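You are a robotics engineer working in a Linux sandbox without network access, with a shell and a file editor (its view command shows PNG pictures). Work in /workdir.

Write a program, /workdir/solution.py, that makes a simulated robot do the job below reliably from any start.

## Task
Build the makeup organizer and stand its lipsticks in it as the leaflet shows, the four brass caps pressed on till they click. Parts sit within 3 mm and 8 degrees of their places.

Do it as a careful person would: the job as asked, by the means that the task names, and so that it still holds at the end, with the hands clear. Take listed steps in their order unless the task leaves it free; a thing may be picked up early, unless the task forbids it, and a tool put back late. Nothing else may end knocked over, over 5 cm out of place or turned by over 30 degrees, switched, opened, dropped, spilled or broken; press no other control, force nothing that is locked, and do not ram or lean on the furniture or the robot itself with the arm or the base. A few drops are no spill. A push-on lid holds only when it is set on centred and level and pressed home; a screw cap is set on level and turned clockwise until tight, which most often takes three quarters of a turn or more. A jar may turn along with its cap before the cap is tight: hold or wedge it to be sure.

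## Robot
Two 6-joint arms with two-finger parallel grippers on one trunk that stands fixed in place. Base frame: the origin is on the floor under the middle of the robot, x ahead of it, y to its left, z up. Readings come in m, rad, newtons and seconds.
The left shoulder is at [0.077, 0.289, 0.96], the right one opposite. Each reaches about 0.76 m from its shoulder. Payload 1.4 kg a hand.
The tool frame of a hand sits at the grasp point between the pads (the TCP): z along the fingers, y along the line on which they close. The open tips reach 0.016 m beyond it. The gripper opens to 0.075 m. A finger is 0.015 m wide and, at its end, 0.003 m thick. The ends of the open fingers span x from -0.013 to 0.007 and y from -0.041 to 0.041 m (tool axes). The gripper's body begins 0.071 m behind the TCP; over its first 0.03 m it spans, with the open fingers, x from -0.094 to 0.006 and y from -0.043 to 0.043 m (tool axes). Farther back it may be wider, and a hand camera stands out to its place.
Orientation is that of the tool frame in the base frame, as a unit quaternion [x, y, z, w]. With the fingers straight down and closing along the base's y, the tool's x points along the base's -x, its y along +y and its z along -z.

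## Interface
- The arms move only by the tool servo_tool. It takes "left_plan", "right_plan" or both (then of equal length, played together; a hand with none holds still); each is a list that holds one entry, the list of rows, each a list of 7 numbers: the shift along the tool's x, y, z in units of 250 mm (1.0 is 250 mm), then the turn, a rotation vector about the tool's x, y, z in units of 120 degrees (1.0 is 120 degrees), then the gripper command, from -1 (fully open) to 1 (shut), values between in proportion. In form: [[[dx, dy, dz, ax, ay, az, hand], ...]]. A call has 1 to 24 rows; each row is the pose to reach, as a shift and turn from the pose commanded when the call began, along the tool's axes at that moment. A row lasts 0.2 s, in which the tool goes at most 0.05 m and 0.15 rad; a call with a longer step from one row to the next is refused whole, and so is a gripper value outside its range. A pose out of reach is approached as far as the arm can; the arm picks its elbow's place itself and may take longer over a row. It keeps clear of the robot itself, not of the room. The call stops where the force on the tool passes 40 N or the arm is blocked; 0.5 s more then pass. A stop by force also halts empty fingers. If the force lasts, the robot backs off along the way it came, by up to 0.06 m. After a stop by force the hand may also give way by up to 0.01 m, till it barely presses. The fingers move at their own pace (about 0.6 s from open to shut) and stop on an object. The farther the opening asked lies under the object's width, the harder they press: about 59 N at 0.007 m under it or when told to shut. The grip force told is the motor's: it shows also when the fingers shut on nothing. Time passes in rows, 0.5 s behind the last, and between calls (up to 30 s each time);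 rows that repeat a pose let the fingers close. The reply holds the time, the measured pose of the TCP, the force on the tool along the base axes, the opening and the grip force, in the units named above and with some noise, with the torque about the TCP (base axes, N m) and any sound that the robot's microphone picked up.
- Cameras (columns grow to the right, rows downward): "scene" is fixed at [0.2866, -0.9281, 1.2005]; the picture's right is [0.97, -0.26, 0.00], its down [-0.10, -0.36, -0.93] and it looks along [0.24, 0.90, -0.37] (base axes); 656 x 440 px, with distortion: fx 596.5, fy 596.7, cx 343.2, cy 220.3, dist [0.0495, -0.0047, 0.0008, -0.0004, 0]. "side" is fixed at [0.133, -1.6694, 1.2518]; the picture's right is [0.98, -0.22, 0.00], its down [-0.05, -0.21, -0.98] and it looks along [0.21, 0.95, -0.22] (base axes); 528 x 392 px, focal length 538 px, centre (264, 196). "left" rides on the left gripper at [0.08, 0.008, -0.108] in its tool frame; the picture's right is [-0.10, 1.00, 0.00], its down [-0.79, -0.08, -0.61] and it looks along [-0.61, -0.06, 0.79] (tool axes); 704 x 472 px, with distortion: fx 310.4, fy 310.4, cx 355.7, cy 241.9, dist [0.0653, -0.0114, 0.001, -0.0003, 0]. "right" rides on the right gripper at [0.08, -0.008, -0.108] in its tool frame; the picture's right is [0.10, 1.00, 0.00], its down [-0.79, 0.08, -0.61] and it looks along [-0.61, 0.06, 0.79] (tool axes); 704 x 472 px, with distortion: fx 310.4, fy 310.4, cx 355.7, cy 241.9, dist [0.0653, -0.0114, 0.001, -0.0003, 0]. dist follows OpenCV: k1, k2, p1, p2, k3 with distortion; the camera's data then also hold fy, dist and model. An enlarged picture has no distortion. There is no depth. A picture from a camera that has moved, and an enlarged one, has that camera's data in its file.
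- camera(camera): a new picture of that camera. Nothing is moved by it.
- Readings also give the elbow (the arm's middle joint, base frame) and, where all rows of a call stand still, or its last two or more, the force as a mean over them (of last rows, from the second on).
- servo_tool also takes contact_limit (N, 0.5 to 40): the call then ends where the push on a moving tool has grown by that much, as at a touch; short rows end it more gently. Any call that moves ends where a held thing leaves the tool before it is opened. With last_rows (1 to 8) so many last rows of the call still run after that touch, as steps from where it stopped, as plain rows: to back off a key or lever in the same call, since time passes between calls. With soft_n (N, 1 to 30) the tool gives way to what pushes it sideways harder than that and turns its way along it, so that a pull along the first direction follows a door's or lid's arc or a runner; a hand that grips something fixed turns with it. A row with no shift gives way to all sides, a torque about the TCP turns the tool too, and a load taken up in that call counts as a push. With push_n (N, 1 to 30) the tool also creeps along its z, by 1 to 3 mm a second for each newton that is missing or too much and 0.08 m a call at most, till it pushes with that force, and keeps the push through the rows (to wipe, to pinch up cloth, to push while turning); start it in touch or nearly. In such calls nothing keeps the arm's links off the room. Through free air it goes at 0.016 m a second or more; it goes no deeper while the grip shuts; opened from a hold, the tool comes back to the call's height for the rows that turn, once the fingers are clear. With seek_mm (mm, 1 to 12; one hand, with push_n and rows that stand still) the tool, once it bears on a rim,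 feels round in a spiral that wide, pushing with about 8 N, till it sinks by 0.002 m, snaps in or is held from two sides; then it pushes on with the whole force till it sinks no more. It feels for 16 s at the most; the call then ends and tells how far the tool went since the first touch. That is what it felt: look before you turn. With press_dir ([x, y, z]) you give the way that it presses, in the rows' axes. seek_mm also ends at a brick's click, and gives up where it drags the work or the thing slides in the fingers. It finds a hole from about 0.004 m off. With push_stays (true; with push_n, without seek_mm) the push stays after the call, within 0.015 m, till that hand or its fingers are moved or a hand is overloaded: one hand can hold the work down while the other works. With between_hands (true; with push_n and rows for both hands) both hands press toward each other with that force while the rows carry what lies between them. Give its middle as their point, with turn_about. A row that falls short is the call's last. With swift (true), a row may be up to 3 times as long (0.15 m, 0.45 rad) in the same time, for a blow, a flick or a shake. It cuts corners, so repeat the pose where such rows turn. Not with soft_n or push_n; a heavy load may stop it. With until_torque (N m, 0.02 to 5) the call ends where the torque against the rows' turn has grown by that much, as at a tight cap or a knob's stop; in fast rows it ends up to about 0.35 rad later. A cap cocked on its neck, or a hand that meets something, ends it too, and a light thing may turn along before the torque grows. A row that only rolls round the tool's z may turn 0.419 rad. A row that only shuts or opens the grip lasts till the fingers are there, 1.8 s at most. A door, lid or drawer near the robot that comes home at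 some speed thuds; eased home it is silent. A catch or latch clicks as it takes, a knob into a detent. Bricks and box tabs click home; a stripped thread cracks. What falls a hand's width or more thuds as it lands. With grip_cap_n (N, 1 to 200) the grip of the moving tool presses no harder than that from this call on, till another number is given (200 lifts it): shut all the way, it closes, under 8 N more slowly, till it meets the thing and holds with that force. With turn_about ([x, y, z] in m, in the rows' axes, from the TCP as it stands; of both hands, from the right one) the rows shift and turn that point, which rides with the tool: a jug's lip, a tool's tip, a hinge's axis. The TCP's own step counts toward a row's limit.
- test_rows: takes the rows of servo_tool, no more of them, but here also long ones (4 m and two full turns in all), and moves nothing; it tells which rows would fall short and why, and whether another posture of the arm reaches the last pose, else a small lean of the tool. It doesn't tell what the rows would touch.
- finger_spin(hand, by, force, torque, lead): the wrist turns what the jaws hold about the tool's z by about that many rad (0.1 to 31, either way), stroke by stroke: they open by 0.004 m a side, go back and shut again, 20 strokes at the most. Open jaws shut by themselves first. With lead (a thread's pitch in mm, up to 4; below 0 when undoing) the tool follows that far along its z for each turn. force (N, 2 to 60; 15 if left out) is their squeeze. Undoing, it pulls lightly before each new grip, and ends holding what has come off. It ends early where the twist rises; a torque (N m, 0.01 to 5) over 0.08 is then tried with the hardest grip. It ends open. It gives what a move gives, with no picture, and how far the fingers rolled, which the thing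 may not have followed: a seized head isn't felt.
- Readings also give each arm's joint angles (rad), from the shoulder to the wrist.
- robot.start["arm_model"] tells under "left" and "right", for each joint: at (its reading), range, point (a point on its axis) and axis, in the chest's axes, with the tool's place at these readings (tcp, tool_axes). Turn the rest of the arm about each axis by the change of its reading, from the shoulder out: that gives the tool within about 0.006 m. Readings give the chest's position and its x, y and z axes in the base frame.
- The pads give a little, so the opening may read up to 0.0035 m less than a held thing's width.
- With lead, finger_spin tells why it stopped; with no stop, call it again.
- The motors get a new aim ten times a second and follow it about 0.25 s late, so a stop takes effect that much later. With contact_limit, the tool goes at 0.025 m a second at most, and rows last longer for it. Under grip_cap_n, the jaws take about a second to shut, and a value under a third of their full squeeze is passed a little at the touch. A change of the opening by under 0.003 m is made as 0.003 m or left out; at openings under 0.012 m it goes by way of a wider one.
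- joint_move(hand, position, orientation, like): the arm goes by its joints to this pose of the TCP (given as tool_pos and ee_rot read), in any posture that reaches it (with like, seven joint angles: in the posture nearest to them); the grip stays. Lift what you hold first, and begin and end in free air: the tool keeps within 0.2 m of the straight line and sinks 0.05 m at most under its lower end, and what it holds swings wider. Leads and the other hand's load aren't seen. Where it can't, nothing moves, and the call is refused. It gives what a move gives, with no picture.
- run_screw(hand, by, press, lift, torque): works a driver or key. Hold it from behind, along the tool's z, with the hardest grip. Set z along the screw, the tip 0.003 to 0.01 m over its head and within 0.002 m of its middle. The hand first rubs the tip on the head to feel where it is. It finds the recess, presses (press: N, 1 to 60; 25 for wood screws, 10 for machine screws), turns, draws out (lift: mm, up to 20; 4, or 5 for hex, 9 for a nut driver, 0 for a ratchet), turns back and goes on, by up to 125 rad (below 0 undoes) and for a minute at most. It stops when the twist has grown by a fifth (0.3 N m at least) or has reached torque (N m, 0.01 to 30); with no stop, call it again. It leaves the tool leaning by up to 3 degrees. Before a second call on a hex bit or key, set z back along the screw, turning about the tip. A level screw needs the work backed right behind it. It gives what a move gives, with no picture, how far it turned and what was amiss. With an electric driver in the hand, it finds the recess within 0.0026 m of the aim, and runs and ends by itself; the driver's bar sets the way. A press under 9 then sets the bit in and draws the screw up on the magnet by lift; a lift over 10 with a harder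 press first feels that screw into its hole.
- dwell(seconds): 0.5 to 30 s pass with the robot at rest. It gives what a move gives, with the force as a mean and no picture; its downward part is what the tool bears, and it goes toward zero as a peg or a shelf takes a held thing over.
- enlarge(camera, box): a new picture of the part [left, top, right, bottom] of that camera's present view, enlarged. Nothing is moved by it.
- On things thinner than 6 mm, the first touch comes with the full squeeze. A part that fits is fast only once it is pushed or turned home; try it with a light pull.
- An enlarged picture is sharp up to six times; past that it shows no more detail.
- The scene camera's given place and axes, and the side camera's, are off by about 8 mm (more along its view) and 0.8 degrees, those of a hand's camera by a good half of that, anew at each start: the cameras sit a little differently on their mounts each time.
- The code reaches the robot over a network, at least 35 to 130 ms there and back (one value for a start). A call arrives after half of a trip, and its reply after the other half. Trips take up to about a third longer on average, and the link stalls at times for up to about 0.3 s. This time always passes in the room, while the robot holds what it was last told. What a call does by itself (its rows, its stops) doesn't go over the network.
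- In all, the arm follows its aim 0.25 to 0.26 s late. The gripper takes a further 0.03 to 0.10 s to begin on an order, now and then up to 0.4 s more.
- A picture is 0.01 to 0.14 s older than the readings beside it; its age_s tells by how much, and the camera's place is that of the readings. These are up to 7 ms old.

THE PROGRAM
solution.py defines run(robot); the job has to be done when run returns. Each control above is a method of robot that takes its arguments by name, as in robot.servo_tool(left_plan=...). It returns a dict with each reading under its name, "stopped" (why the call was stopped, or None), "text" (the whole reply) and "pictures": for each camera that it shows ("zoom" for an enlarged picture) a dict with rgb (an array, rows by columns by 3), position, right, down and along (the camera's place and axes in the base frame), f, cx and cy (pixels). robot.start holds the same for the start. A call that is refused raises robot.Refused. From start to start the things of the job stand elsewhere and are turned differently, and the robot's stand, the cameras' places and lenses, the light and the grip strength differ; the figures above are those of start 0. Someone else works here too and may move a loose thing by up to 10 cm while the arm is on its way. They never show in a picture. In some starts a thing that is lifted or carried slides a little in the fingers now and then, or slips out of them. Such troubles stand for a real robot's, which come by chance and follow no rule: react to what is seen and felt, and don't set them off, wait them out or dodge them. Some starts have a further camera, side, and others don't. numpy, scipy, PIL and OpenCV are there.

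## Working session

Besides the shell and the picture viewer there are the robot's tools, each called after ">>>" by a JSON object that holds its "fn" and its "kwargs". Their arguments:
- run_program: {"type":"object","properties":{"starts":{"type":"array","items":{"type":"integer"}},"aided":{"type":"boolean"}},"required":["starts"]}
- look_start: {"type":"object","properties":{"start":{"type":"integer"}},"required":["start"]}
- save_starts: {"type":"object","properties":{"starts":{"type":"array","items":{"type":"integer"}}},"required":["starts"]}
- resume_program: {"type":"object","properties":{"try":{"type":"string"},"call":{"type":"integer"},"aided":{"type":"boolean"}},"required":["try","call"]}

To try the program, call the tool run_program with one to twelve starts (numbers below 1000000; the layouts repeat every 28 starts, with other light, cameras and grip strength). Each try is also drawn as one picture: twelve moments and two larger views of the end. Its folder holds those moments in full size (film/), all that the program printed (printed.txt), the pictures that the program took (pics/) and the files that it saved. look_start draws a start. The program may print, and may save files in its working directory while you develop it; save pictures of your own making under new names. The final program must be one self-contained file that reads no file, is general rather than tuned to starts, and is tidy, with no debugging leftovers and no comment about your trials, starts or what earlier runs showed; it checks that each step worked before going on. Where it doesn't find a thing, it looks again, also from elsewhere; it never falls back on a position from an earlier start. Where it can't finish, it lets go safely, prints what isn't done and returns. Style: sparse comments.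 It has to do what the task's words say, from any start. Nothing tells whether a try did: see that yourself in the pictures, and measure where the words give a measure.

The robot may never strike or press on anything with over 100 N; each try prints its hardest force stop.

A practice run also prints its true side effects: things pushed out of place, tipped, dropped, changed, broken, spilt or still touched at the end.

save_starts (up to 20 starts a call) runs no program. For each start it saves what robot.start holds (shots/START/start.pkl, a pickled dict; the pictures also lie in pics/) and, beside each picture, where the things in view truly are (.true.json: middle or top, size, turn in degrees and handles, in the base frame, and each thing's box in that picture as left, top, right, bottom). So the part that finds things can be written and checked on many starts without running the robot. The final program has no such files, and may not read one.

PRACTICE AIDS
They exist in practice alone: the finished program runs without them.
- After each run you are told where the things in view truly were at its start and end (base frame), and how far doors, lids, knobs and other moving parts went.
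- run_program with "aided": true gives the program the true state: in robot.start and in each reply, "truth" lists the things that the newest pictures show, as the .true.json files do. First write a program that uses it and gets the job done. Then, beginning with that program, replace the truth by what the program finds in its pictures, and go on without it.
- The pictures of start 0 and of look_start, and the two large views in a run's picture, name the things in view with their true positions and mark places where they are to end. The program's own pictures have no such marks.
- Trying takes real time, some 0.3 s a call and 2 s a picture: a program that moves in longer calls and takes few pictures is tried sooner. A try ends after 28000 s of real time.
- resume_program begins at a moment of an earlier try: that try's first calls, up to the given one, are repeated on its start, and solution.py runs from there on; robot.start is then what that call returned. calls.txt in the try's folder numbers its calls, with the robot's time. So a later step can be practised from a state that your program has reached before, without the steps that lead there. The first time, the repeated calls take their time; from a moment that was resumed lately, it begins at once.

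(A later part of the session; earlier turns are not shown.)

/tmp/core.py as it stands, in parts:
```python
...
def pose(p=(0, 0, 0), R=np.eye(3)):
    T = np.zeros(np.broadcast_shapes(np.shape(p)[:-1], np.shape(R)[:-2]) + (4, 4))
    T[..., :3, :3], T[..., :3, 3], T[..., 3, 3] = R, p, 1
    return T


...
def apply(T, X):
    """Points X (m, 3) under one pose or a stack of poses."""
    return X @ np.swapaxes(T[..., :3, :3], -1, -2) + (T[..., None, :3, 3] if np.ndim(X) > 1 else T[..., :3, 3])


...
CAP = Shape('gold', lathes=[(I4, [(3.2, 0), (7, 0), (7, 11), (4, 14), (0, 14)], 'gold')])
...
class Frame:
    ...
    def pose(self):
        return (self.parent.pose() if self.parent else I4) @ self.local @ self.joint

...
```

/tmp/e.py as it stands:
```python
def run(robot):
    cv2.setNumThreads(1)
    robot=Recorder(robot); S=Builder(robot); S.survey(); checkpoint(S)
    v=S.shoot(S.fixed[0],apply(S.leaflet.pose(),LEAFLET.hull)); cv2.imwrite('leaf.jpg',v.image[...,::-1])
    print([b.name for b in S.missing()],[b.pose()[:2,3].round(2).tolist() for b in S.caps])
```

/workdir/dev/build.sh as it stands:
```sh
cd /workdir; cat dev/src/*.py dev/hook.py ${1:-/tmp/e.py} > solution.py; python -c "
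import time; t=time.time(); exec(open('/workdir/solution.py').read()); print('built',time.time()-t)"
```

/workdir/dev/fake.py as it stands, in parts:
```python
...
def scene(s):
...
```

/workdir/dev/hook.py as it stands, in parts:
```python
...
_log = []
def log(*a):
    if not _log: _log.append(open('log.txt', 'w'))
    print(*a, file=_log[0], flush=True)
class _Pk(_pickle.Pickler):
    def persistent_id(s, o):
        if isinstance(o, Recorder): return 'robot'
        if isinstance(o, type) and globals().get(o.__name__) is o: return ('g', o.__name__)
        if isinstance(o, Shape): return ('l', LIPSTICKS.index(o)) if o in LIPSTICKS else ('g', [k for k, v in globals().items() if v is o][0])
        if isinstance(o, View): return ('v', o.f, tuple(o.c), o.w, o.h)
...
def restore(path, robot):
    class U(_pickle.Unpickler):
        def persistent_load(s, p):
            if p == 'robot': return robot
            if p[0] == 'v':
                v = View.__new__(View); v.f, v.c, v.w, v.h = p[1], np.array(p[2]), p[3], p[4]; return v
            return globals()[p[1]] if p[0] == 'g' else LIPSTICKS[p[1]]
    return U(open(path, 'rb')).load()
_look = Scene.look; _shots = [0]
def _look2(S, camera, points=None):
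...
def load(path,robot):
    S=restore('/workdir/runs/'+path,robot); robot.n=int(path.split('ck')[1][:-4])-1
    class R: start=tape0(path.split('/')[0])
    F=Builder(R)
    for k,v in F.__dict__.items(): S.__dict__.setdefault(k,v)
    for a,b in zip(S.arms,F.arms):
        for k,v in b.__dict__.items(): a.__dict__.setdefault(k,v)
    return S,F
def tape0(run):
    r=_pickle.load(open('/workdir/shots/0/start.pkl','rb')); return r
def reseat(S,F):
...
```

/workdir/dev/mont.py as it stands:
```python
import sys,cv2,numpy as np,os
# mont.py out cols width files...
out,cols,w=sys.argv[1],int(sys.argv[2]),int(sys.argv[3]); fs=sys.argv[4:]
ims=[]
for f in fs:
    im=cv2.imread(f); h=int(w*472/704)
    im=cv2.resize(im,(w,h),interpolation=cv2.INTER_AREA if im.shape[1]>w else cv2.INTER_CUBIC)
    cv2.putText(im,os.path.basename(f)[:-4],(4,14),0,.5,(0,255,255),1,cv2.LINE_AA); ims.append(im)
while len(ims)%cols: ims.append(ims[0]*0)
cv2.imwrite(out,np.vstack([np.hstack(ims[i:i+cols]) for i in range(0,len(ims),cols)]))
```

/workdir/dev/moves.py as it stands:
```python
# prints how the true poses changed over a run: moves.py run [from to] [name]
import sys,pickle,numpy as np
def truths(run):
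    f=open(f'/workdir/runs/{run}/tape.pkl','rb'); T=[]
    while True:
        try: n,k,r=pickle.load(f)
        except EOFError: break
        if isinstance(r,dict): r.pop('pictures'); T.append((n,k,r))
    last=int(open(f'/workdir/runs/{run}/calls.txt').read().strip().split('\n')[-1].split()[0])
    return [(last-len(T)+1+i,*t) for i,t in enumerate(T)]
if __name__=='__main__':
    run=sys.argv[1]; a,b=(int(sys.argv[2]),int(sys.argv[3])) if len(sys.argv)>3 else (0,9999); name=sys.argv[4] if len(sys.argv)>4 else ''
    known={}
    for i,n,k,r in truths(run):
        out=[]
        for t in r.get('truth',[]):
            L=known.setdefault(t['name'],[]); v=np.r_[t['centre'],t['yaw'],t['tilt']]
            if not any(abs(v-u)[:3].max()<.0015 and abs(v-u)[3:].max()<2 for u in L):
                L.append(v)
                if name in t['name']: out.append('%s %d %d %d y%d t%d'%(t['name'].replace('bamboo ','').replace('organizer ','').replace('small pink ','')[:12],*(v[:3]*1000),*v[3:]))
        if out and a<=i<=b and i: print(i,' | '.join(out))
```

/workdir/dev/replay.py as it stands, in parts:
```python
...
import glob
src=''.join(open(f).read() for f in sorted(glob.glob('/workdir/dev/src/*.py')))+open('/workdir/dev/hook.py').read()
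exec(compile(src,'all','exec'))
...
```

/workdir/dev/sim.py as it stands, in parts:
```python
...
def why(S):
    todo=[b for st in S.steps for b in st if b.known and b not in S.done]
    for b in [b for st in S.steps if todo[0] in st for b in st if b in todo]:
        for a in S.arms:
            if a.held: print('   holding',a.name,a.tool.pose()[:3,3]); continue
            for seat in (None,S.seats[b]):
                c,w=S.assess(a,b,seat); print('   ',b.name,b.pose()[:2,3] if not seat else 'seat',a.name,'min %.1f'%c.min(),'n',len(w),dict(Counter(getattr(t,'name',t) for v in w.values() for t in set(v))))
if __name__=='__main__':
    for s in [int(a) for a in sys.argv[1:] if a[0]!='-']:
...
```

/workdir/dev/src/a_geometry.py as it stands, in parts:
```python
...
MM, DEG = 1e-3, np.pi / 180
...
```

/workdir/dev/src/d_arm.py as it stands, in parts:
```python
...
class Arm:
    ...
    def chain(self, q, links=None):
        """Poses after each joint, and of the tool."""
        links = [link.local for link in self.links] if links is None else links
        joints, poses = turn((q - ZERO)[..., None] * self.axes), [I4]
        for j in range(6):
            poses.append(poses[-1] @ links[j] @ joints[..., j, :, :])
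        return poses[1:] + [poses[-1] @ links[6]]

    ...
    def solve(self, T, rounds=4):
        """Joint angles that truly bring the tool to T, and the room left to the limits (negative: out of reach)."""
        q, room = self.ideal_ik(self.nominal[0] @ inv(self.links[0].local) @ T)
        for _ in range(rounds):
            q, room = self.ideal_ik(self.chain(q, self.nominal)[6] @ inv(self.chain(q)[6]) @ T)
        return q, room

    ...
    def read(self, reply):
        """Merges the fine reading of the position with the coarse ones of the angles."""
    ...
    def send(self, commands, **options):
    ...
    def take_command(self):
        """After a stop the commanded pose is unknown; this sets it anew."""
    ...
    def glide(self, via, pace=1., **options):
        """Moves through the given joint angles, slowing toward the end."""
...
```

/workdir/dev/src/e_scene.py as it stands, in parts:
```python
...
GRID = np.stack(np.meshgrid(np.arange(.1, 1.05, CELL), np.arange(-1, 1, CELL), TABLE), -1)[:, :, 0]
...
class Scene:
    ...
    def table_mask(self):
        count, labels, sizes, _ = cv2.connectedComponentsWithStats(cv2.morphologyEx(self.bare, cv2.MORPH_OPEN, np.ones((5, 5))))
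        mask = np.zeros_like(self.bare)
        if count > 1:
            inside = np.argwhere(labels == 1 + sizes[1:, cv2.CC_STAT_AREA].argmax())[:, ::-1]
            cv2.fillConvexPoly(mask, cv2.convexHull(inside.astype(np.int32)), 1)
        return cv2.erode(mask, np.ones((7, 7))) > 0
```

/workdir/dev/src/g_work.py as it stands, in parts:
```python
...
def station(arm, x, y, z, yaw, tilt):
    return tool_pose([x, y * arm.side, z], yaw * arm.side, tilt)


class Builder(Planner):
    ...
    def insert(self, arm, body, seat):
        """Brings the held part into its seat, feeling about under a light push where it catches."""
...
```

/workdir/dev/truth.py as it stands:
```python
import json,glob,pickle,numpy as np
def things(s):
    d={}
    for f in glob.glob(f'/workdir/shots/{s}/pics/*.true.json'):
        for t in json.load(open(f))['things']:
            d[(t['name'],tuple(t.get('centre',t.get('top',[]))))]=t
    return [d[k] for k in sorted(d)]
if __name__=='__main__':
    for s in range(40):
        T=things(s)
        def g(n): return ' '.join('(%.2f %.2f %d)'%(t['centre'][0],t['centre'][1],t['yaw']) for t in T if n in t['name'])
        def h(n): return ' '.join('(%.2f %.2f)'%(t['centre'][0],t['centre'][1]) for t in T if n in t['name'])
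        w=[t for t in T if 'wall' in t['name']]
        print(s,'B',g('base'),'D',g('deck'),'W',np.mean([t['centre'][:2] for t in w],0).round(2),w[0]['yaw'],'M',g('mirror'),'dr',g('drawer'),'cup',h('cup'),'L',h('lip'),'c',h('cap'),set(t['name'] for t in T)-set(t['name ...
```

```bash
cd /workdir; cat > /tmp/q.py <<'E'
exec(open('/workdir/dev/fake.py').read())
np.set_printoptions(precision=2,suppress=True,linewidth=200,sign=' ')
D=pickle.load(open('/tmp/lag.pkl','rb')); S=scene(0); A={a.name:a for a in S.arms}
pre={}
for key,R in D.items():
    a=A[key[1]]; last=R[0]['c'][0]; L=[]
    for r in R:
        c=np.vstack([last,r['c']]); last=c[-1]; c=np.stack([(c[:-1]+c[1:])/2,c[1:]],1).reshape(-1,6); L.append((c,a.chain(c,a.nominal)[6]))
    pre[key]=L
def test(tp,tr,comb=None):
    X=[];Y=[];K=[]
    for key,R in D.items():
        cur=None
        for n,(r,(c,T)) in enumerate(zip(R,pre[key])):
            for ci,Ti in zip(c,T):
                if cur is None: cur=ci,Ti; continue
                dp=np.linalg.norm(Ti[:3,3]-cur[1][:3,3]); dr=np.linalg.norm(Ti[:3,:3]-cur[1][:3,:3])/1.414
                if (np.hypot(dp,dr*comb)>tp if comb else dp>tp or dr>tr): cur=ci,Ti
            if not n or r['grip']>.9: continue
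            p=R[n-1]; d=np.diff(np.vstack([p['c'][-1:],r['c']]),axis=0); dq=r['q']-p['q']; way=np.sign(dq)
            if all(abs(dq[j])>.004 and np.all(d[:,j]*way[j]>-3e-4) for j in (1,2,3)): X.append(way); Y.append((cur[0]-r['q'])*1000); K.append(key)
    X=np.array(X);Y=np.array(Y); keys=sorted(set(K)); oh=np.array([[k==u for u in keys] for k in K],float); res=[]
    for j in (1,2,3):
        B=np.c_[oh,X[:,j]]; w=np.linalg.lstsq(B,Y[:,j],rcond=None)[0]; res.append(Y[:,j]-B@w)
    return np.median(abs(np.array(res)),1)*1.48
for tp in (0,.5,1,1.5,2,3):
    print(tp,[test(tp*MM,tr) for tr in (.005,.01,.02)])
R=D[8,'right']
for p,r in list(zip(R,R[1:]))[:400]:
    d=np.diff(np.vstack([p['c'][-1:],r['c']]),axis=0)
    if abs(d).max()<1e-5 and abs(r['q']-p['q']).max()>.002: print(r['i'],(r['q']-p['q'])*1000,r['grip'])
E
python /tmp/q.py | head -20
```

```text
0 [array([ 4.14,  4.94,  4.7 ]), array([ 4.14,  4.94,  4.7 ]), array([ 4.14,  4.94,  4.7 ])]
0.5 [array([ 4.21,  4.95,  4.69]), array([ 4.21,  4.95,  4.69]), array([ 4.21,  4.95,  4.69])]
1 [array([ 4.23,  4.96,  4.66]), array([ 4.26,  4.97,  4.66]), array([ 4.3 ,  4.94,  4.71])]
1.5 [array([ 4.26,  4.96,  4.66]), array([ 4.28,  4.97,  4.66]), array([ 4.32,  4.92,  4.67])]
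2 [array([ 4.31,  4.97,  4.73]), array([ 4.34,  4.97,  4.73]), array([ 4.37,  4.88,  4.7 ])]
3 [array([ 4.46,  5.11,  5.62]), array([ 4.48,  5.09,  5.58]), array([ 4.5 ,  5.  ,  5.65])]
30 [-0.43  4.32  2.86 -2.93 -3.94  2.6 ] 1.0
47 [-1.58  0.41  0.65 -2.03 -0.6  -0.69] 0.2533333
57 [ 2.    1.23  0.11 -0.36  2.53  0.3 ] 1.0
87 [ 0.27 -0.69  0.98 -3.11 -0.15  0.33] 1.0
138 [ 0.28 -0.44  6.69 -5.66  1.28 -0.14] 1.0
162 [-2.33  0.9   5.7  -8.66 -0.13  1.04] 1.0
296 [ 1.54 -0.05 -1.26 -4.55  1.26  1.3 ] 1.0
312 [-1.66 -0.27 -0.09 -2.87 -5.4  -0.85] 0.4133333
320 [-2.29  0.02  0.12  7.49  0.32  1.47] 1.0
349 [-1.7   5.21 -0.85 -0.46  0.57 -0.58] 1.0
494 [-0.22  3.09  4.68 -7.34 -2.64 -4.59] 1.0
498 [-0.2   0.57  2.69 -0.61  0.32  0.02] 1.0
526 [-1.05  3.78 -8.05  8.11 -4.34 -6.19] 1.0
561 [ 0.57  0.05 -7.52  6.54 -0.04  0.2 ] 1.0
```

```bash
cd /workdir; cat > /tmp/body.py <<'E'


def run(robot):
    cv2.setNumThreads(1)
    S=Builder(robot); arm=S.arms[1]; arm.take_command(); out={}
    def ramp(name,d,n=26,toggle=np.zeros(6),rows=3):
        arm.glide([arm.solve(station(arm,.5,.45,.98,0,25))[0]]); c0=arm.command.copy(); L=[]
        for k in range(n):
            c=c0+np.array(d)*MM*(k+1)+np.array(toggle)*MM*(-1)**k; arm.send(np.array([c]*rows)); L.append((c-arm.reading)/MM)
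        out[name]=np.array(L)
    ramp('34',[0,0,6,-6,0,0]); ramp('34t',[0,0,6,-6,0,0],toggle=[6,0,0,0,7,7]); ramp('2',[0,4,0,0,0,0]); ramp('3',[0,0,4,0,0,0]); ramp('4',[0,0,0,4,0,0]); ramp('big',[0,0,20,-20,0,0],14); ramp('slow',[0,0,6,-6,0,0],rows=10)
    _pickle.dump(out,open('ramp.pkl','wb'))
E
sh dev/build.sh /tmp/body.py
```

```text
built 0.9418718814849854
```

>>> {"fn": "run_program", "kwargs": {"starts": [0]}}

```text
start 0: the program ran to its end; ended at 251 s after 178 calls; force stops 0; side effects: none; picture: runs/025_start0/film.png
truly, at the start (base frame, m): organizer base middle [0.602, -0.023, 0.78], turned -78.0 degrees; bamboo wall panel middle [0.464, -0.219, 0.773], turned -83.0 degrees; bamboo wall panel middle [0.469, -0.264, 0.773], turned -83.0 degrees; bamboo wall panel middle [0.475, -0.309, 0.773], turned -83.0 degrees; organizer deck middle [0.642, 0.331, 0.755], turned -94.0 degrees; small pink drawer middle [0.47, 0.469, 0.763], turned -10.0 degrees; small pink drawer middle [0.457, 0.236, 0.763], turned 124.0 degrees; long divider middle [0.641, -0.252, 0.762], turned -3.0 degrees; short divider middle [0.48, -0.348, 0.762], turned -83.0 degrees; short divider middle [0.485, -0.388, 0.762], turned -83.0 degrees; framed mirror panel middle [0.681, -0.254, 0.8], turned -93.0 degrees; green brush cup middle [0.612, -0.446, 0.777], turned 54.0 degrees; red lipstick tube middle [0.451, 0.023, 0.778], turned -92.0 degrees; purple lipstick tube middle [0.43, 0.079, 0.778], turned 45.0 degrees; orange lipstick tube middle [0.459, -0.099, 0.778], turned -102.0 degrees; brass rod cap middle [0.411, -0.007, 0.747], turned -62.0 degrees
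truly, at the end (base frame, m): organizer base middle [0.602, -0.023, 0.78], turned -78.0 degrees; bamboo wall panel middle [0.464, -0.219, 0.773], turned -83.0 degrees; bamboo wall panel middle [0.469, -0.264, 0.773], turned -83.0 degrees; bamboo wall panel middle [0.475, -0.309, 0.773], turned -83.0 degrees; organizer deck middle [0.642, 0.331, 0.755], turned -94.0 degrees; small pink drawer middle [0.47, 0.469, 0.763], turned -10.0 degrees; small pink drawer middle [0.457, 0.236, 0.763], turned 124.0 degrees; long divider middle [0.641, -0.252, 0.762], turned -3.0 degrees; short divider middle [0.48, -0.348, 0.762], turned -83.0 degrees; short divider middle [0.485, -0.388, 0.762], turned -83.0 degrees; framed mirror panel middle [0.681, -0.254, 0.8], turned -93.0 degrees; green brush cup middle [0.612, -0.446, 0.777], turned 54.0 degrees; red lipstick tube middle [0.451, 0.023, 0.778], turned -92.0 degrees; purple lipstick tube middle [0.43, 0.079, 0.778], turned 45.0 degrees; orange lipstick tube middle [0.459, -0.099, 0.778], turned -102.0 degrees; brass rod cap middle [0.411, -0.007, 0.747], turned -62.0 degrees
```

```bash
cd /workdir; python -c "
import pickle,numpy as np
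for k,L in pickle.load(open('runs/025_start0/ramp.pkl','rb')).items():
    print(k)
    for j in (1,2,3): print('  ',j+1,' '.join('%3.0f'%x for x in L[:,j]))
"
```

```text
34
   2  12  12  13  13  12  11  11  11   9   7   7   8   7   8   8   8   8   8   9   8   9   9   9   6   7   8
   3  -6  -1   3   8   4  10  10   9  13  14  10   7   9   6  12   8   7  13   8  10  10  12  11  18  13  14
   4  -7 -10  -8 -11  -9 -13 -10 -11 -13 -12 -10  -9 -12  -9 -13  -9 -11 -14 -10 -11 -10 -12 -11 -14 -13 -15
34t
   2 -19 -18 -18 -16 -15 -12 -11 -12  -9  -9  -9  -9  -9  -9  -9  -9  -8  -8  -8  -6  -6  -6  -6  -6  -6  -6
   3   4  10  14   9   6   4   0   1  -1   0  -4   2   5  11  17  15  15  16  11   8   6   6   5   6   6  12
   4  -3  -8  -9  -7  -6  -3  -2  -4  -4  -4   1  -5  -6 -12 -15 -15 -12 -15 -13 -12  -9 -10  -7 -10  -7 -13
2
   2  16   8  12  17  12  15   8  13  18  14  17   9  13  11  16  14  18  15  19  14  18  11  17  14  10  16
   3 -13  -3  -3  -5  -1  -8  -2  -4  -9  -3  -4   0   0  -6  -8  -5  -6  -5  -5  -3  -4  -1  -5  -2   2  -2
   4   9  -0  -0   3  -2   4  -2   0   4  -2  -1  -5  -5  -2  -1   1   1   0   0  -2  -1  -3   3  -0  -6  -2
3
   2 -11  -9 -10  -9  -7  -6  -5  -5  -4  -5  -4  -4  -4  -4  -4  -3  -3  -3  -2  -3  -4  -2  -1  -2  -1  -0
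   3  -4  -3   3  -1  -2  -1  -9  -6  -4  -1   1   5  -2   0   5   5   5   4   2   7   9   7  -1   3  -1  -0
   4   5   6   0   2  -4  -2   2   2   3   1   1   1  -0   1   0   0  -5  -1  -1  -2  -5  -3   0  -0  -0   0
4
   2   8   9   6   6   7   7   5   6   6   6   5   5   7   5   6   7   6   5   6   6   6   5   6   4   5   5
   3  -4  -5   0   0  -3  -4   3   1   1   0   0   0  -3   1   0  -6  -4  -3  -4  -2  -3  -3  -3  -1  -3  -3
   4   3   7  -5  -1   5  10  -6   0   4   8   1   5  11  -3   2   8   5   2   7   7   8   7  11   1   6   9
big
   2 -13 -11 -10  -8  -8  -7  -6  -5  -4  -4  -3  -2  -1  -1
   3  11  11  16   6  11  13   7   5   5   9  10   9   7  11
   4 -11 -11 -15  -9 -12 -14 -10  -9  -9 -11 -13 -11  -7 -10
slow
   2  14  15  15  15  15  15  15  15  15  15  15  15  15  16  15  16  15  15  15  14  14  13  12  13  13  13
   3  -9  -5   0   5   5   4   4   3   7   4   7   1   6   2   3   1   7   7   4   7   6   7  11   0   6   4
   4   3  -1  -6  -8  -7  -9  -7  -8 -10  -8  -9  -5 -10  -6  -6  -6 -12 -10  -7  -9  -8  -6 -11  -5 -10  -8
```

```bash
cd /workdir; cat > /tmp/q.py <<'E'
import sys; sys.path.insert(0,'/workdir/dev')
from moves import truths
T=truths('025_start0')
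for i,n,k,r in T[88:96]+T[114:124]:
    print(i,[round(x,4) for j,x in enumerate(r['right_joint angles']) if j!=2],r['right_elbow'],r['right_tool_pos'],r['right_ee_rot'],'|',r['left_joint angles'][1:5],r['left_elbow'],r['left_tool_pos'])
print(T[100][3].keys())
E
python /tmp/q.py | cut -c1-260
```

```text
Traceback (most recent call last):
  File "/tmp/q.py", line 3, in <module>
    T=truths('025_start0')
  File "/workdir/dev/moves.py", line 4, in truths
    f=open(f'/workdir/runs/{run}/tape.pkl','rb'); T=[]
FileNotFoundError: [Errno 2] No such file or directory: '/workdir/runs/025_start0/tape.pkl'
```

```bash
cd /workdir; cat > /tmp/q.py <<'E'
import sys; sys.path.insert(0,'/workdir/dev')
from moves import truths
T=truths('021_start8')
for i,n,k,r in T[100:112]:
    if 'left_elbow' in r: print(i,n[:3],[a for a in k if 'plan' in a],r['left_joint angles'],r['left_elbow'],r['left_tool_pos'],r['left_ee_rot'])
print(T[100][3].keys())
E
python /tmp/q.py | cut -c1-260
```

```text
100 ser ['right_plan'] [-0.503, 0.328, 0.0, 1.456, 1.396, 1.574, -0.33] [0.152, 0.351, 1.2098] [0.321, 0.4602, 0.9784] [-0.086, 0.996, -0.006, -0.019]
101 ser ['right_plan'] [-0.503, 0.328, 0.0, 1.456, 1.396, 1.574, -0.33] [0.152, 0.351, 1.2098] [0.321, 0.4602, 0.9784] [-0.086, 0.996, -0.006, -0.019]
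102 ser ['right_plan'] [-0.503, 0.328, 0.0, 1.456, 1.396, 1.574, -0.33] [0.152, 0.351, 1.2098] [0.321, 0.4602, 0.9784] [-0.086, 0.996, -0.006, -0.019]
103 ser ['right_plan'] [-0.503, 0.328, 0.0, 1.456, 1.396, 1.574, -0.33] [0.152, 0.351, 1.2098] [0.321, 0.4602, 0.9784] [-0.086, 0.996, -0.006, -0.019]
105 ser ['right_plan'] [-0.503, 0.328, 0.0, 1.456, 1.396, 1.574, -0.33] [0.152, 0.351, 1.2098] [0.3209, 0.4602, 0.9785] [-0.086, 0.996, -0.006, -0.019]
107 ser ['right_plan'] [-0.503, 0.328, 0.0, 1.456, 1.396, 1.574, -0.33] [0.1519, 0.3499, 1.21] [0.3209, 0.4602, 0.9785] [-0.086, 0.996, -0.006, -0.019]
108 ser ['right_plan'] [-0.503, 0.328, 0.0, 1.456, 1.396, 1.574, -0.33] [0.1519, 0.3499, 1.21] [0.3209, 0.4603, 0.9785] [-0.086, 0.996, -0.006, -0.019]
109 ser ['right_plan'] [-0.503, 0.328, 0.0, 1.456, 1.396, 1.574, -0.33] [0.1519, 0.3499, 1.21] [0.3209, 0.4603, 0.9785] [-0.086, 0.996, -0.006, -0.019]
110 ser ['right_plan'] [-0.503, 0.328, 0.0, 1.456, 1.396, 1.574, -0.33] [0.1519, 0.3499, 1.21] [0.3209, 0.4603, 0.9785] [-0.086, 0.996, -0.006, -0.019]
dict_keys(['stopped', 'text', 'time_s', 'left_tool_pos', 'left_ee_rot', 'left_force', 'left_mean force', 'left_moment', 'left_finger_gap', 'left_grasp_force', 'left_joint angles', 'left_elbow', 'right_tool_pos', 'right_ee_rot', 'right_force', 'right_mean force
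```

```bash
cd /workdir; cat > /tmp/q.py <<'E'
exec(open('/workdir/dev/fake.py').read())
from moves import truths
np.set_printoptions(precision=1,suppress=True,linewidth=200,formatter={'float':lambda x:'%6.1f'%x})
T=truths('021_start8'); S=scene(0); a=S.arms[1]; d=[]
for i,n,k,r in T:
    if 'right_elbow' in r:
        a.read(r); raw=np.array(r['right_joint angles'])[[0,1,3,4,5,6]]; d.append((a.reading-raw)*1000)
        if 702<=i<=709: print(i,raw*1000,d[-1],(a.chain(raw,a.nominal)[6][:3,3]-r['right_tool_pos'])*1000)
print(np.mean(d,0),np.std(d,0))
E
python /tmp/q.py | cut -c1-260
```

```text
702 [ 494.0  649.0 1196.0  944.0 1857.0  703.0] [   0.2    0.9   -0.2   -0.0    0.2    0.5] [  -0.0   -0.1    0.3]
703 [ 494.0  651.0 1229.0  909.0 1857.0  703.0] [  -0.5    0.4    0.3    0.4    0.3    0.2] [   0.0    0.4    0.3]
704 [ 499.0  653.0 1244.0  892.0 1857.0  702.0] [   0.2    0.3    0.8    0.5   -0.2    0.6] [   0.3    0.0    0.4]
705 [ 494.0  654.0 1269.0  866.0 1857.0  703.0] [  -0.5    0.4   -0.9   -1.0    0.2    0.2] [  -0.6   -0.0   -0.2]
706 [ 499.0  658.0 1281.0  850.0 1857.0  707.0] [   0.2    0.7   -0.1   -0.2   -0.6    0.1] [   0.0   -0.2    0.3]
707 [ 494.0  663.0 1299.0  831.0 1861.0  700.0] [   0.3   -0.1   -1.0   -0.9    0.3   -0.2] [  -0.4   -0.3   -0.4]
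708 [ 494.0  665.0 1319.0  805.0 1859.0  703.0] [   0.1   -0.9    0.2    0.7    0.0    0.4] [   0.2    0.0   -0.3]
709 [ 499.0  665.0 1326.0  796.0 1859.0  707.0] [   0.5   -0.7   -0.4    0.2   -0.3   -0.1] [   0.0   -0.3   -0.5]
[  -0.1   -0.0   -0.0    0.0    0.0    0.1] [   0.6    0.6    0.5    0.5    0.5    0.5]
```

```bash
cd /workdir; cat dev/core.py | head -30; cat > dev/ck.py <<'E'
# offline access to checkpoints
exec(open('/workdir/dev/sim.py').read().split("if __name__")[0])
import glob,os
exec(open('/workdir/dev/hook.py').read().split('_look = Scene.look')[0].replace('def log(','def _unused(').replace('globals()','ns'))
def opened(path):
    S=restore(path,None)
    class R: start=pickle.load(open('/workdir/shots/0/start.pkl','rb')); Refused=KeyError
    F=Builder(R); S.robot=R
    for k,v in F.__dict__.items(): S.__dict__.setdefault(k,v)
    for a,b in zip(S.arms+S.bodies,F.arms+F.bodies):
        for k,v in b.__dict__.items(): a.__dict__.setdefault(k,v)
    return S,F
def surveyed(s):
    run=[r for r in glob.glob(f'/workdir/runs/02[123]_start{s}')][0]
    S,F=opened(min(glob.glob(run+'/ck*.pkl'),key=lambda p:int(p.split('ck')[-1][:-4])))
    m=dict(zip(F.bodies,S.bodies)); S.seats={m[b]:x for b,x in F.seats.items()}
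    for x in S.seats.values(): x.parent=m[x.parent]
    return S
def draw(S,name,extra=()):
    im=np.full((900,560,3),255,np.uint8); px=lambda P:np.c_[(P[:,0]-.1)*640,(.7-P[:,1])*640].astype(np.int32)
    m=S.table_mask(); [cv2.circle(im,tuple(map(int,u)),2,(235,225,215),-1) for u in px(GRID[m])]
    for b in S.bodies:
        if b.known:
            H=cv2.convexHull(px(apply(b.pose(),b.shape.hull))); cv2.polylines(im,[H],True,(0,0,200) if b.shape is CAP else (0,0,0),1)
            if b.parent is None: cv2.putText(im,b.name[:6],tuple(map(int,H[:,0].mean(0))),0,.4,(200,0,0))
    for P in extra: cv2.polylines(im,[cv2.convexHull(px(P))],True,(0,160,0),1)
    cv2.imwrite(name,im)
E
cat > /tmp/q.py <<'E'
exec(open('/workdir/dev/ck.py').read())
for n,p in enumerate(('021_start8/ck370.pkl','021_start9/ck317.pkl')):
    p=glob.glob('/workdir/runs/'+p[:-5]+'*.pkl')[0]; S,_=opened(p); why(S); draw(S,f'/tmp/d{n}.png')
E
python /tmp/q.py | cut -c1-200; python dev/mont.py /tmp/m.jpg 2 500 /tmp/d0.png /tmp/d1.png
```

```text
# loads the current sources into one namespace for offline work
import glob, pickle, cv2, numpy as np
def load_src(upto='z'):
    ns = {}
    for f in sorted(glob.glob('/workdir/dev/src/*.py')):
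        if f.split('/')[-1][0] <= upto: exec(compile(open(f).read(), f, 'exec'), ns)
    return ns
def tape(run, pictures=True):
    out = []
    with open(f'/workdir/runs/{run}/tape.pkl', 'rb') as f:
        while True:
            try: n, kw, r = pickle.load(f)
            except EOFError: break
            if pictures and isinstance(r, dict):
                for p in r['pictures'].values(): p['rgb'] = cv2.imdecode(p['rgb'], 1)
            out.append((n, kw, r))
    return out
np.set_printoptions(precision=2, suppress=True, linewidth=220)
class Replay:
    class Refused(Exception): pass
    def __init__(s, run):
        s.tape = tape(run); s.start = s.tape[0][2]; s.k = 0
    def __getattr__(s, name):
        def call(**kw):
            s.k += 1; n, _, r = s.tape[s.k]; assert n == name, (n, name); return r
        return call
def overlay(ns, view, bodies, S, scale=1, colour=(0,255,0)):
    im = cv2.resize(view.image.astype(np.uint8)[..., ::-1].copy(), None, fx=scale, fy=scale, interpolation=cv2.INTER_CUBIC)
    bodies = list(bodies)
    if not bodies: return im
    drawer [0.37 0.6 ] left min 0.3 n 58 {'drawer': 4, 'table': 7}
    drawer seat left min 0.3 n 52 {'deck': 31, 'wall': 21, 'orange lipstick': 8, 'cap': 4, 'base': 1, 'table': 3}
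    drawer [0.37 0.6 ] right min inf n 0 {}
    drawer seat right min 0.7 n 55 {'deck': 45, 'wall': 29, 'cap': 26, 'base': 15, 'orange lipstick': 2, 'table': 5}
    drawer [0.39 0.36] left min 0.3 n 91 {'table': 1}
    drawer seat left min 0.6 n 18 {'deck': 11, 'wall': 9, 'base': 4, 'cap': 2, 'table': 2}
    drawer [0.39 0.36] right min inf n 0 {}
    drawer seat right min 1.8 n 35 {'deck': 34, 'cap': 9, 'wall': 26, 'base': 18, 'wall rack': 2, 'table': 5}
    cap [ 0.47 -0.48] left min inf n 0 {}
    cap seat left min 3.7 n 23 {'wall': 12, 'deck': 22, 'base': 7, 'red lipstick': 4}
    cap [ 0.47 -0.48] right min inf n 174 {'table': 174, 'short divider': 29, 'wall rack': 18}
    cap seat right min 0.6 n 121 {'deck': 25, 'red lipstick': 5, 'wall': 7, 'base': 4, 'wall rack': 2, 'short divider': 2}
    cap [0.45 0.6 ] left min inf n 160 {'table': 160, 'drawer': 34, 'orange lipstick': 45}
    cap seat left min 0.5 n 179 {'base': 1, 'deck': 2, 'cap': 1, 'drawer': 5}
    cap [0.45 0.6 ] right min inf n 0 {}
    cap seat right min 0.6 n 155 {'deck': 21, 'red lipstick': 10, 'wall': 7, 'base': 4}
    cap [ 0.72 -0.23] left min inf n 0 {}
    cap seat left min 2.0 n 27 {'deck': 24, 'wall': 10, 'base': 5}
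    cap [ 0.72 -0.23] right min inf n 34 {'mirror': 34, 'table': 30, 'wall rack': 18, 'mirror rack': 26, 'base': 11, 'long divider': 18, 'deck': 5}
    cap seat right min 0.8 n 62 {'deck': 31, 'wall': 13, 'base': 8, 'wall rack': 3, 'mirror': 1, 'long divider': 1}
```

View /tmp/m.jpg

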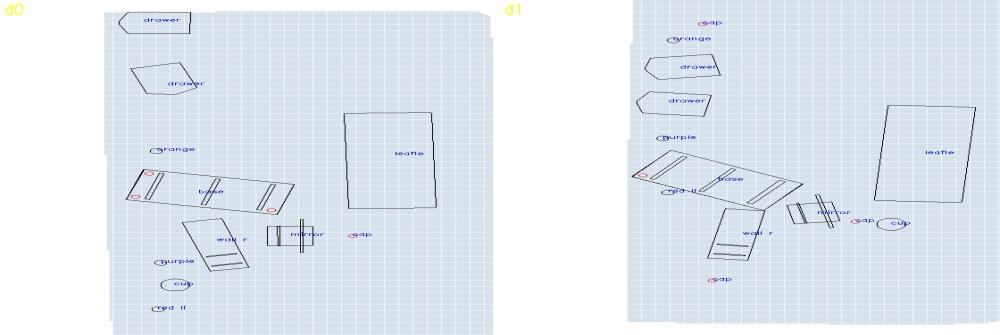

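```bash
cd /workdir; wc -l dev/src/*.py; cat dev/src/d_arm.py
```

```text
   104 dev/src/a_geometry.py
   234 dev/src/b_shapes.py
   296 dev/src/c_vision.py
   250 dev/src/d_arm.py
   303 dev/src/e_scene.py
   428 dev/src/f_plan.py
   415 dev/src/g_work.py
  2030 total
# ---------------------------------------------------------------- the arms

LOW = np.array([-2.583, -1.536, .035, -1.536, .035, -2.059])
HIGH = np.array([3.019, 2.059, 3.054, 1.536, 3.107, 2.059])
ZERO = np.array([0, 0, 90, 90, 90, 0]) * DEG
UPPER_ARM, FOREARM, FOREARM_BEND = .264, np.hypot(.245, .06), np.arctan2(.06, .245)
STIFFNESS = np.array([80, 80, 80, 10, 10, 10])
FRICTION = np.array([6, 13.8, 8.8, 5.4, 7, 6]) * MM
BACKLASH = np.array([2.1, .6, 0, 0, .7, .6]) * MM
FINGERS_DOWN = np.diag([-1., 1, -1, 1])
OPEN = .075
LOOSE = (8, 8, 0, 0, 0, 8), I4


def tool_pose(p, yaw, tilt):
    """Fingers down, then tilted toward the direction yaw (degrees)."""
    return pose(p) @ spin(np.multiply(yaw, DEG)) @ turn(np.multiply.outer(tilt, -EY * DEG)) @ FINGERS_DOWN


def between(A, B, shares):
    d = twist(inv(A) @ B)
    return A @ pose(np.outer(shares, d[:3])) @ turn(np.outer(shares, d[3:]))


def hand(T, gap):
    return [(FINGERS[k], T @ pose(np.multiply.outer(gap * k / 2, EY))) for k in (1, -1)] + [(PALM, T)]


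def picture_pose(picture):
    u, _, vt = np.linalg.svd(np.column_stack([picture[k] for k in ('right', 'down', 'along')]))
    return pose(picture['position'], u @ vt)


class Camera(Frame):
    def __init__(self, belief, parent, T, sigma, name, picture):
        super().__init__(belief, parent, T, sigma)
        self.name, self.plain, self.samples, self.table_colour = name, View(picture, self), [], np.array([95., 115, 140])


class Body(Frame):
    def __init__(self, belief, name, shape, parent=None, T=I4):
        super().__init__(belief, parent, T)
        self.name, self.shape, self.known = name, shape, False
        self.sense, self.credit, self.play = 0, 0, LOOSE


class Arm:
    """Kinematics with the estimated errors, and moves that allow for the joints' friction and softness."""

    def __init__(self, scene, name):
        self.scene, self.name, self.side = scene, name, 1 if name == 'left' else -1
        belief, start, s = scene.belief, scene.robot.start, self.side
        self.axes = np.array([[0, 0, -s], EY, EY, EY, [s, 0, 0], [0, 0, s]], float)
        self.nominal = np.array([mm(60, 300 * s, 960), mm(20, 0, 0), mm(0, 0, 264), mm(245, 0, 60), mm(0, 0, -74), I4,
                                 mm(-44, 0, -166.3) @ FINGERS_DOWN])
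        self.shoulder, self.links = self.nominal[0, :3, 3], []
        for T, axis, shift, lean, offset in zip(self.nominal, [*self.axes, EZ], ((12, 8, 5), 3, 4, 4, 3, 3, 4),
                                                (.8, .3, .4, .4, .4, .4, .4), (.8, .8, .8, 2.4, 2.4, 2.4, 0)):
            self.links.append(Frame(belief, self.links[-1] if self.links else None, T,
                                    np.r_[np.broadcast_to(shift, 3), np.hypot(lean, offset * axis)]))
        self.tool = self.links[-1]
        model = start['arm_model'][name]
        chest = pose(start['chest position'], np.transpose(start['chest axes']))
        mount = inv(chest @ pose(model['tcp'], np.transpose(model['tool_axes']))) @ picture_pose(start['pictures'][name])
        self.mount = pose(mount[:3, 3], Rotation.from_matrix(mount[:3, :3]).as_matrix())
        self.camera = Camera(belief, self.tool, self.mount, [3.5, 3.5, 7, .5, .5, .5], name, start['pictures'][name])
        self.fingers, self.aligned = Body(belief, 'fingers', FINGER_EDGES, self.tool), 0
        self.fingers.blur([.4, .4, .4, 1, 1, 1])
        self.reading, self.slack, self.way, self.bias = None, np.zeros(6), np.zeros(6), np.zeros(6)
        self.command, self.lost, self.squeeze, self.opening = None, True, 200, OPEN
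        self.held, self.weight, self.sag = None, 0., np.zeros(6)
        self.read(start)

    def chain(self, q, links=None):
        """Poses after each joint, and of the tool."""
        links = [link.local for link in self.links] if links is None else links
        joints, poses = turn((q - ZERO)[..., None] * self.axes), [I4]
        for j in range(6):
            poses.append(poses[-1] @ links[j] @ joints[..., j, :, :])
        return poses[1:] + [poses[-1] @ links[6]]

    def ideal_ik(self, T):
        x, z = T[..., :3, 0], T[..., :3, 2]
        wrist = T[..., :3, 3] - .1663 * z - .044 * x - self.shoulder
        bearing = np.arctan2(wrist[..., 1], wrist[..., 0])
        out = unit(wrist * [1, 1, 0])
        across = out[..., [1, 0, 2]] * [-1, 1, 1]
        pitch = np.arctan2((z * out).sum(-1), -z[..., 2])
        u = (wrist * out).sum(-1) - .02 - .074 * np.sin(pitch)
        v = wrist[..., 2] + .074 * np.cos(pitch)
        span = np.hypot(u, v)
        d = span.clip(.05, UPPER_ARM + FOREARM - MM)
        q2 = np.arctan2(u, v) - np.arccos((d * d + UPPER_ARM ** 2 - FOREARM ** 2) / (2 * d * UPPER_ARM))
        q3 = np.arccos((d * d - UPPER_ARM ** 2 - FOREARM ** 2) / (2 * UPPER_ARM * FOREARM)) + FOREARM_BEND
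        n = out * np.cos(pitch)[..., None] + EZ * np.sin(pitch)[..., None]
        roll = np.arctan2((np.cross(n, x) * z).sum(-1), -(n * x).sum(-1))
        swing = np.arcsin((z * across).sum(-1).clip(-1, 1))
        q = np.stack([-self.side * bearing, q2, q3, np.pi - pitch - q2 - q3, np.pi / 2 + self.side * swing,
                      self.side * roll], -1)
        limits = np.minimum(q - LOW, HIGH - q) - [0, .05, .05, .05, .3, .05]
        return q, np.minimum(limits.min(-1), np.minimum(6 * (.509 - span), 3 * (span - .19)))

    def solve(self, T, rounds=4):
        """Joint angles that truly bring the tool to T, and the room left to the limits (negative: out of reach)."""
        q, room = self.ideal_ik(self.nominal[0] @ inv(self.links[0].local) @ T)
        for _ in range(rounds):
            q, room = self.ideal_ik(self.chain(q, self.nominal)[6] @ inv(self.chain(q)[6]) @ T)
        return q, room

    def motion(self, q, point, links=None):
        """How each joint moves a point of the tool and turns the tool: (..., 6 joints, 6)."""
        P = self.chain(q, links)
        axes = np.stack([T[..., :3, :3] @ axis for T, axis in zip(P, self.axes)], -2)
        levers = np.stack([apply(P[6], point) - T[..., :3, 3] for T in P[:6]], -2)
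        return np.concatenate([np.cross(axes, levers), axes], -1)

    def read(self, reply):
        """Merges the fine reading of the position with the coarse ones of the angles."""
        q = np.array(reply[self.name + '_joint angles'])[[0, 1, 3, 4, 5, 6]]
        T, trust = self.chain(q, self.nominal)[6], np.repeat([12, 1], 3)
        turned = Rotation.from_quat(reply[self.name + '_ee_rot']) * Rotation.from_matrix(T[:3, :3].T)
        error = np.r_[reply[self.name + '_tool_pos'] - T[:3, 3], turned.as_rotvec()] * trust
        J = self.motion(q, np.zeros(3), self.nominal) * trust
        self.note(q + np.linalg.solve(J @ J.T + np.eye(6), J @ error))
        self.gap = reply[self.name + '_finger_gap']

    def note(self, reading):
        change = reading - (reading if self.reading is None else self.reading)
        self.slack = np.clip(self.slack + change, -BACKLASH, BACKLASH)
        self.reading, self.q = reading, reading - self.slack
        for link, axis, angle, moved in zip(self.links, self.axes, self.q - ZERO, abs(change)):
            link.joint = turn(axis * angle)
            link.blur(np.r_[0, 0, 0, axis * np.sqrt(.07 ** 2 * moved + .03 ** 2 * min(moved / .01, 1))])
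        self.tool.blur(np.repeat([.8, .1], 3) * np.sqrt(np.linalg.norm(change)))

    def balls(self, q):
        """Centres of the balls that enclose the arm."""
        P = self.chain(q)
        p = [T[..., :3, 3] for T in P]
        bend = apply(P[2], np.array([.06, 0, .06]))
        return np.array([p[1] + (p[2] - p[1]) * s for s in np.linspace(.2, 1, 5)]
                        + [bend + (p[3] - bend) * s for s in np.linspace(0, 1, 5)]
                        + [p[4], apply(P[3], np.array([.055, 0, -.074])), apply(P[6], np.array([-.044, 0, -.125]))])

    def solids(self, q, gap, load=None):
        T = self.chain(q)[6]
        return hand(T, gap) + [(BALL, pose(c)) for c in self.balls(q)[2:]] + ([(load.shape, T @ load.local)] if load else [])

    def give(self, q, force, point):
        """How far the joints yield when the tool exerts a force at one of its points."""
        return self.motion(q, point)[..., :3] @ force / STIFFNESS

    def send(self, commands, **options):
        poses, last = [], self.chain(self.command, self.nominal)[6]
        for T in self.chain(commands, self.nominal)[6]:
            d = twist(inv(last) @ T)
            n = int(max(np.linalg.norm(d[:3]) / .049, np.linalg.norm(d[3:]) / .147)) + 1
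            poses.extend(between(last, T, np.arange(1, n + 1) / n))
            last = T
        last, self.command = self.chain(self.command, self.nominal)[6], commands[-1]
        for k in range(0, len(poses), 24):
            rows = twist(inv(last) @ np.array(poses[k:k + 24])) / np.repeat([.25, 120 * DEG], 3)
            rows = np.c_[rows, np.full(len(rows), 1 - 2 * self.opening / OPEN)]
            reply = self.scene.call('servo_tool', **{self.name + '_plan': [rows.round(7).tolist()]}, **options)
            last = poses[k:k + 24][-1]
            if reply['stopped']:
                self.command, self.lost, self.sag = self.reading, True, np.zeros(6)
                raise Stopped(f'the {self.name} arm was stopped: {reply["stopped"]}')
        return reply

    def take_command(self):
        """After a stop the commanded pose is unknown; this sets it anew."""
        T = self.chain(self.reading + self.sag, self.nominal)[6]
        try:
            self.scene.call('joint_move', hand=self.name, position=T[:3, 3].tolist(),
                            orientation=Rotation.from_matrix(T[:3, :3]).as_quat().tolist())
            self.lost = False
        except self.scene.robot.Refused:
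            pass
        self.command, self.bias = self.ideal_ik(T)[0], np.zeros(6)

    def play(self, path, push=None, point=np.zeros(3), rest=2, free=True):
        """Runs through the joint angles, one set a row. In free air the lag that is left is learnt."""
        path = np.array(path)
        sag = np.zeros_like(path)
        if self.held:
            sag += self.give(path, EZ * self.weight, apply(self.held.local, self.held.shape.centre))
        if push is not None:
            sag += self.give(path, push, point)
        share = np.minimum(np.arange(1, len(path) + 1) / min(len(path), 6), 1)[:, None]
        sag += (1 - share) * (self.sag - sag[0])
        q, lag, travel, commands = self.q, self.command - self.q - self.sag, np.zeros(6), []
        for target, yielded in zip(path, sag):
            moves = abs(target - q) > .4 * MM
            way = np.where(moves, np.sign(target - q), self.way)
            travel = travel * (way == self.way) + abs(target - q) * moves
            self.way, q = way, np.where(moves, target, q)
            lag = np.where(moves, self.bias + way * FRICTION, lag)
            commands.append(q + lag + yielded)
        before, self.sag = self.q, sag[-1]
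        reply = self.send(np.array(commands + commands[-1:] * rest))
        self.slack = np.where(travel > 10 * MM, self.way * BACKLASH, self.slack)
        self.q = self.reading - self.slack
        if free:
            seen = self.command - self.q - self.sag - self.way * FRICTION
            moved = (travel > 10 * MM) | ((self.q - before) * self.way > .7 * MM)
            stuck = ~moved & (travel > 0)
            self.bias = np.where(moved, self.bias + .2 * (seen - self.bias), self.bias + stuck * .5 * self.way * np.minimum(travel, 2 * MM))
        return reply

    def glide(self, via, pace=1., **options):
        """Moves through the given joint angles, slowing toward the end."""
        via = np.array([self.q, *via])
        fine = np.vstack([np.linspace(a, b, 8, endpoint=False) for a, b in zip(via, via[1:])] + [via[-1:]])
        T = self.chain(fine)[6]
        d = twist(inv(T[:-1]) @ T[1:])
        rows = np.r_[0, np.cumsum(np.maximum(np.linalg.norm(d[:, :3], axis=1) / .04, np.linalg.norm(d[:, 3:], axis=1) / .125))]
        share = np.linspace(0, 1, int(rows[-1] / pace * 1.15) + 3)[1:]
        share = np.interp(share, [0, .75, 1], [0, .85, 1])
        return self.play(np.column_stack([np.interp(share * rows[-1], rows, x) for x in fine.T]), **options)

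    def line(self, *targets, pace=.4, **options):
        """Moves the tool straight through the targets."""
        corners = [self.tool.pose(), *targets]
        q, room = self.solve(np.concatenate([between(a, b, np.arange(1, 7) / 6) for a, b in zip(corners, corners[1:])]))
        if room.min() < -.035:
            raise Trouble(f'out of the {self.name} arm\'s reach')
        return self.glide(q, pace, **options)

    def settle(self, T, point, tolerance, tries=3):
        """Nudges the tool till a point of it is within the tolerance of where the pose T has it."""
        for k in range(tries + 1):
            now = self.tool.pose()
            miss = np.linalg.norm(np.r_[apply(now, point) - apply(T, point), twist(inv(now) @ T)[3:] * .03])
            if miss < tolerance or k == tries:
                return miss
            self.play([self.solve(T)[0]])

    def relax(self):
        """Takes the push off whatever the tool touches."""
        start, self.way, self.sag = self.command, np.zeros(6), np.zeros(6)
        self.send(start + np.minimum(np.arange(1, 5) / 3, 1)[:, None] * (self.q + self.bias - start))

    def grip(self, opening, squeeze=None):
        self.opening = float(np.clip(opening, 0, OPEN))
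        options = {} if squeeze in (None, self.squeeze) else {'grip_cap_n': squeeze}
        self.squeeze = squeeze or self.squeeze
        return self.send(self.command[None], **options)
```

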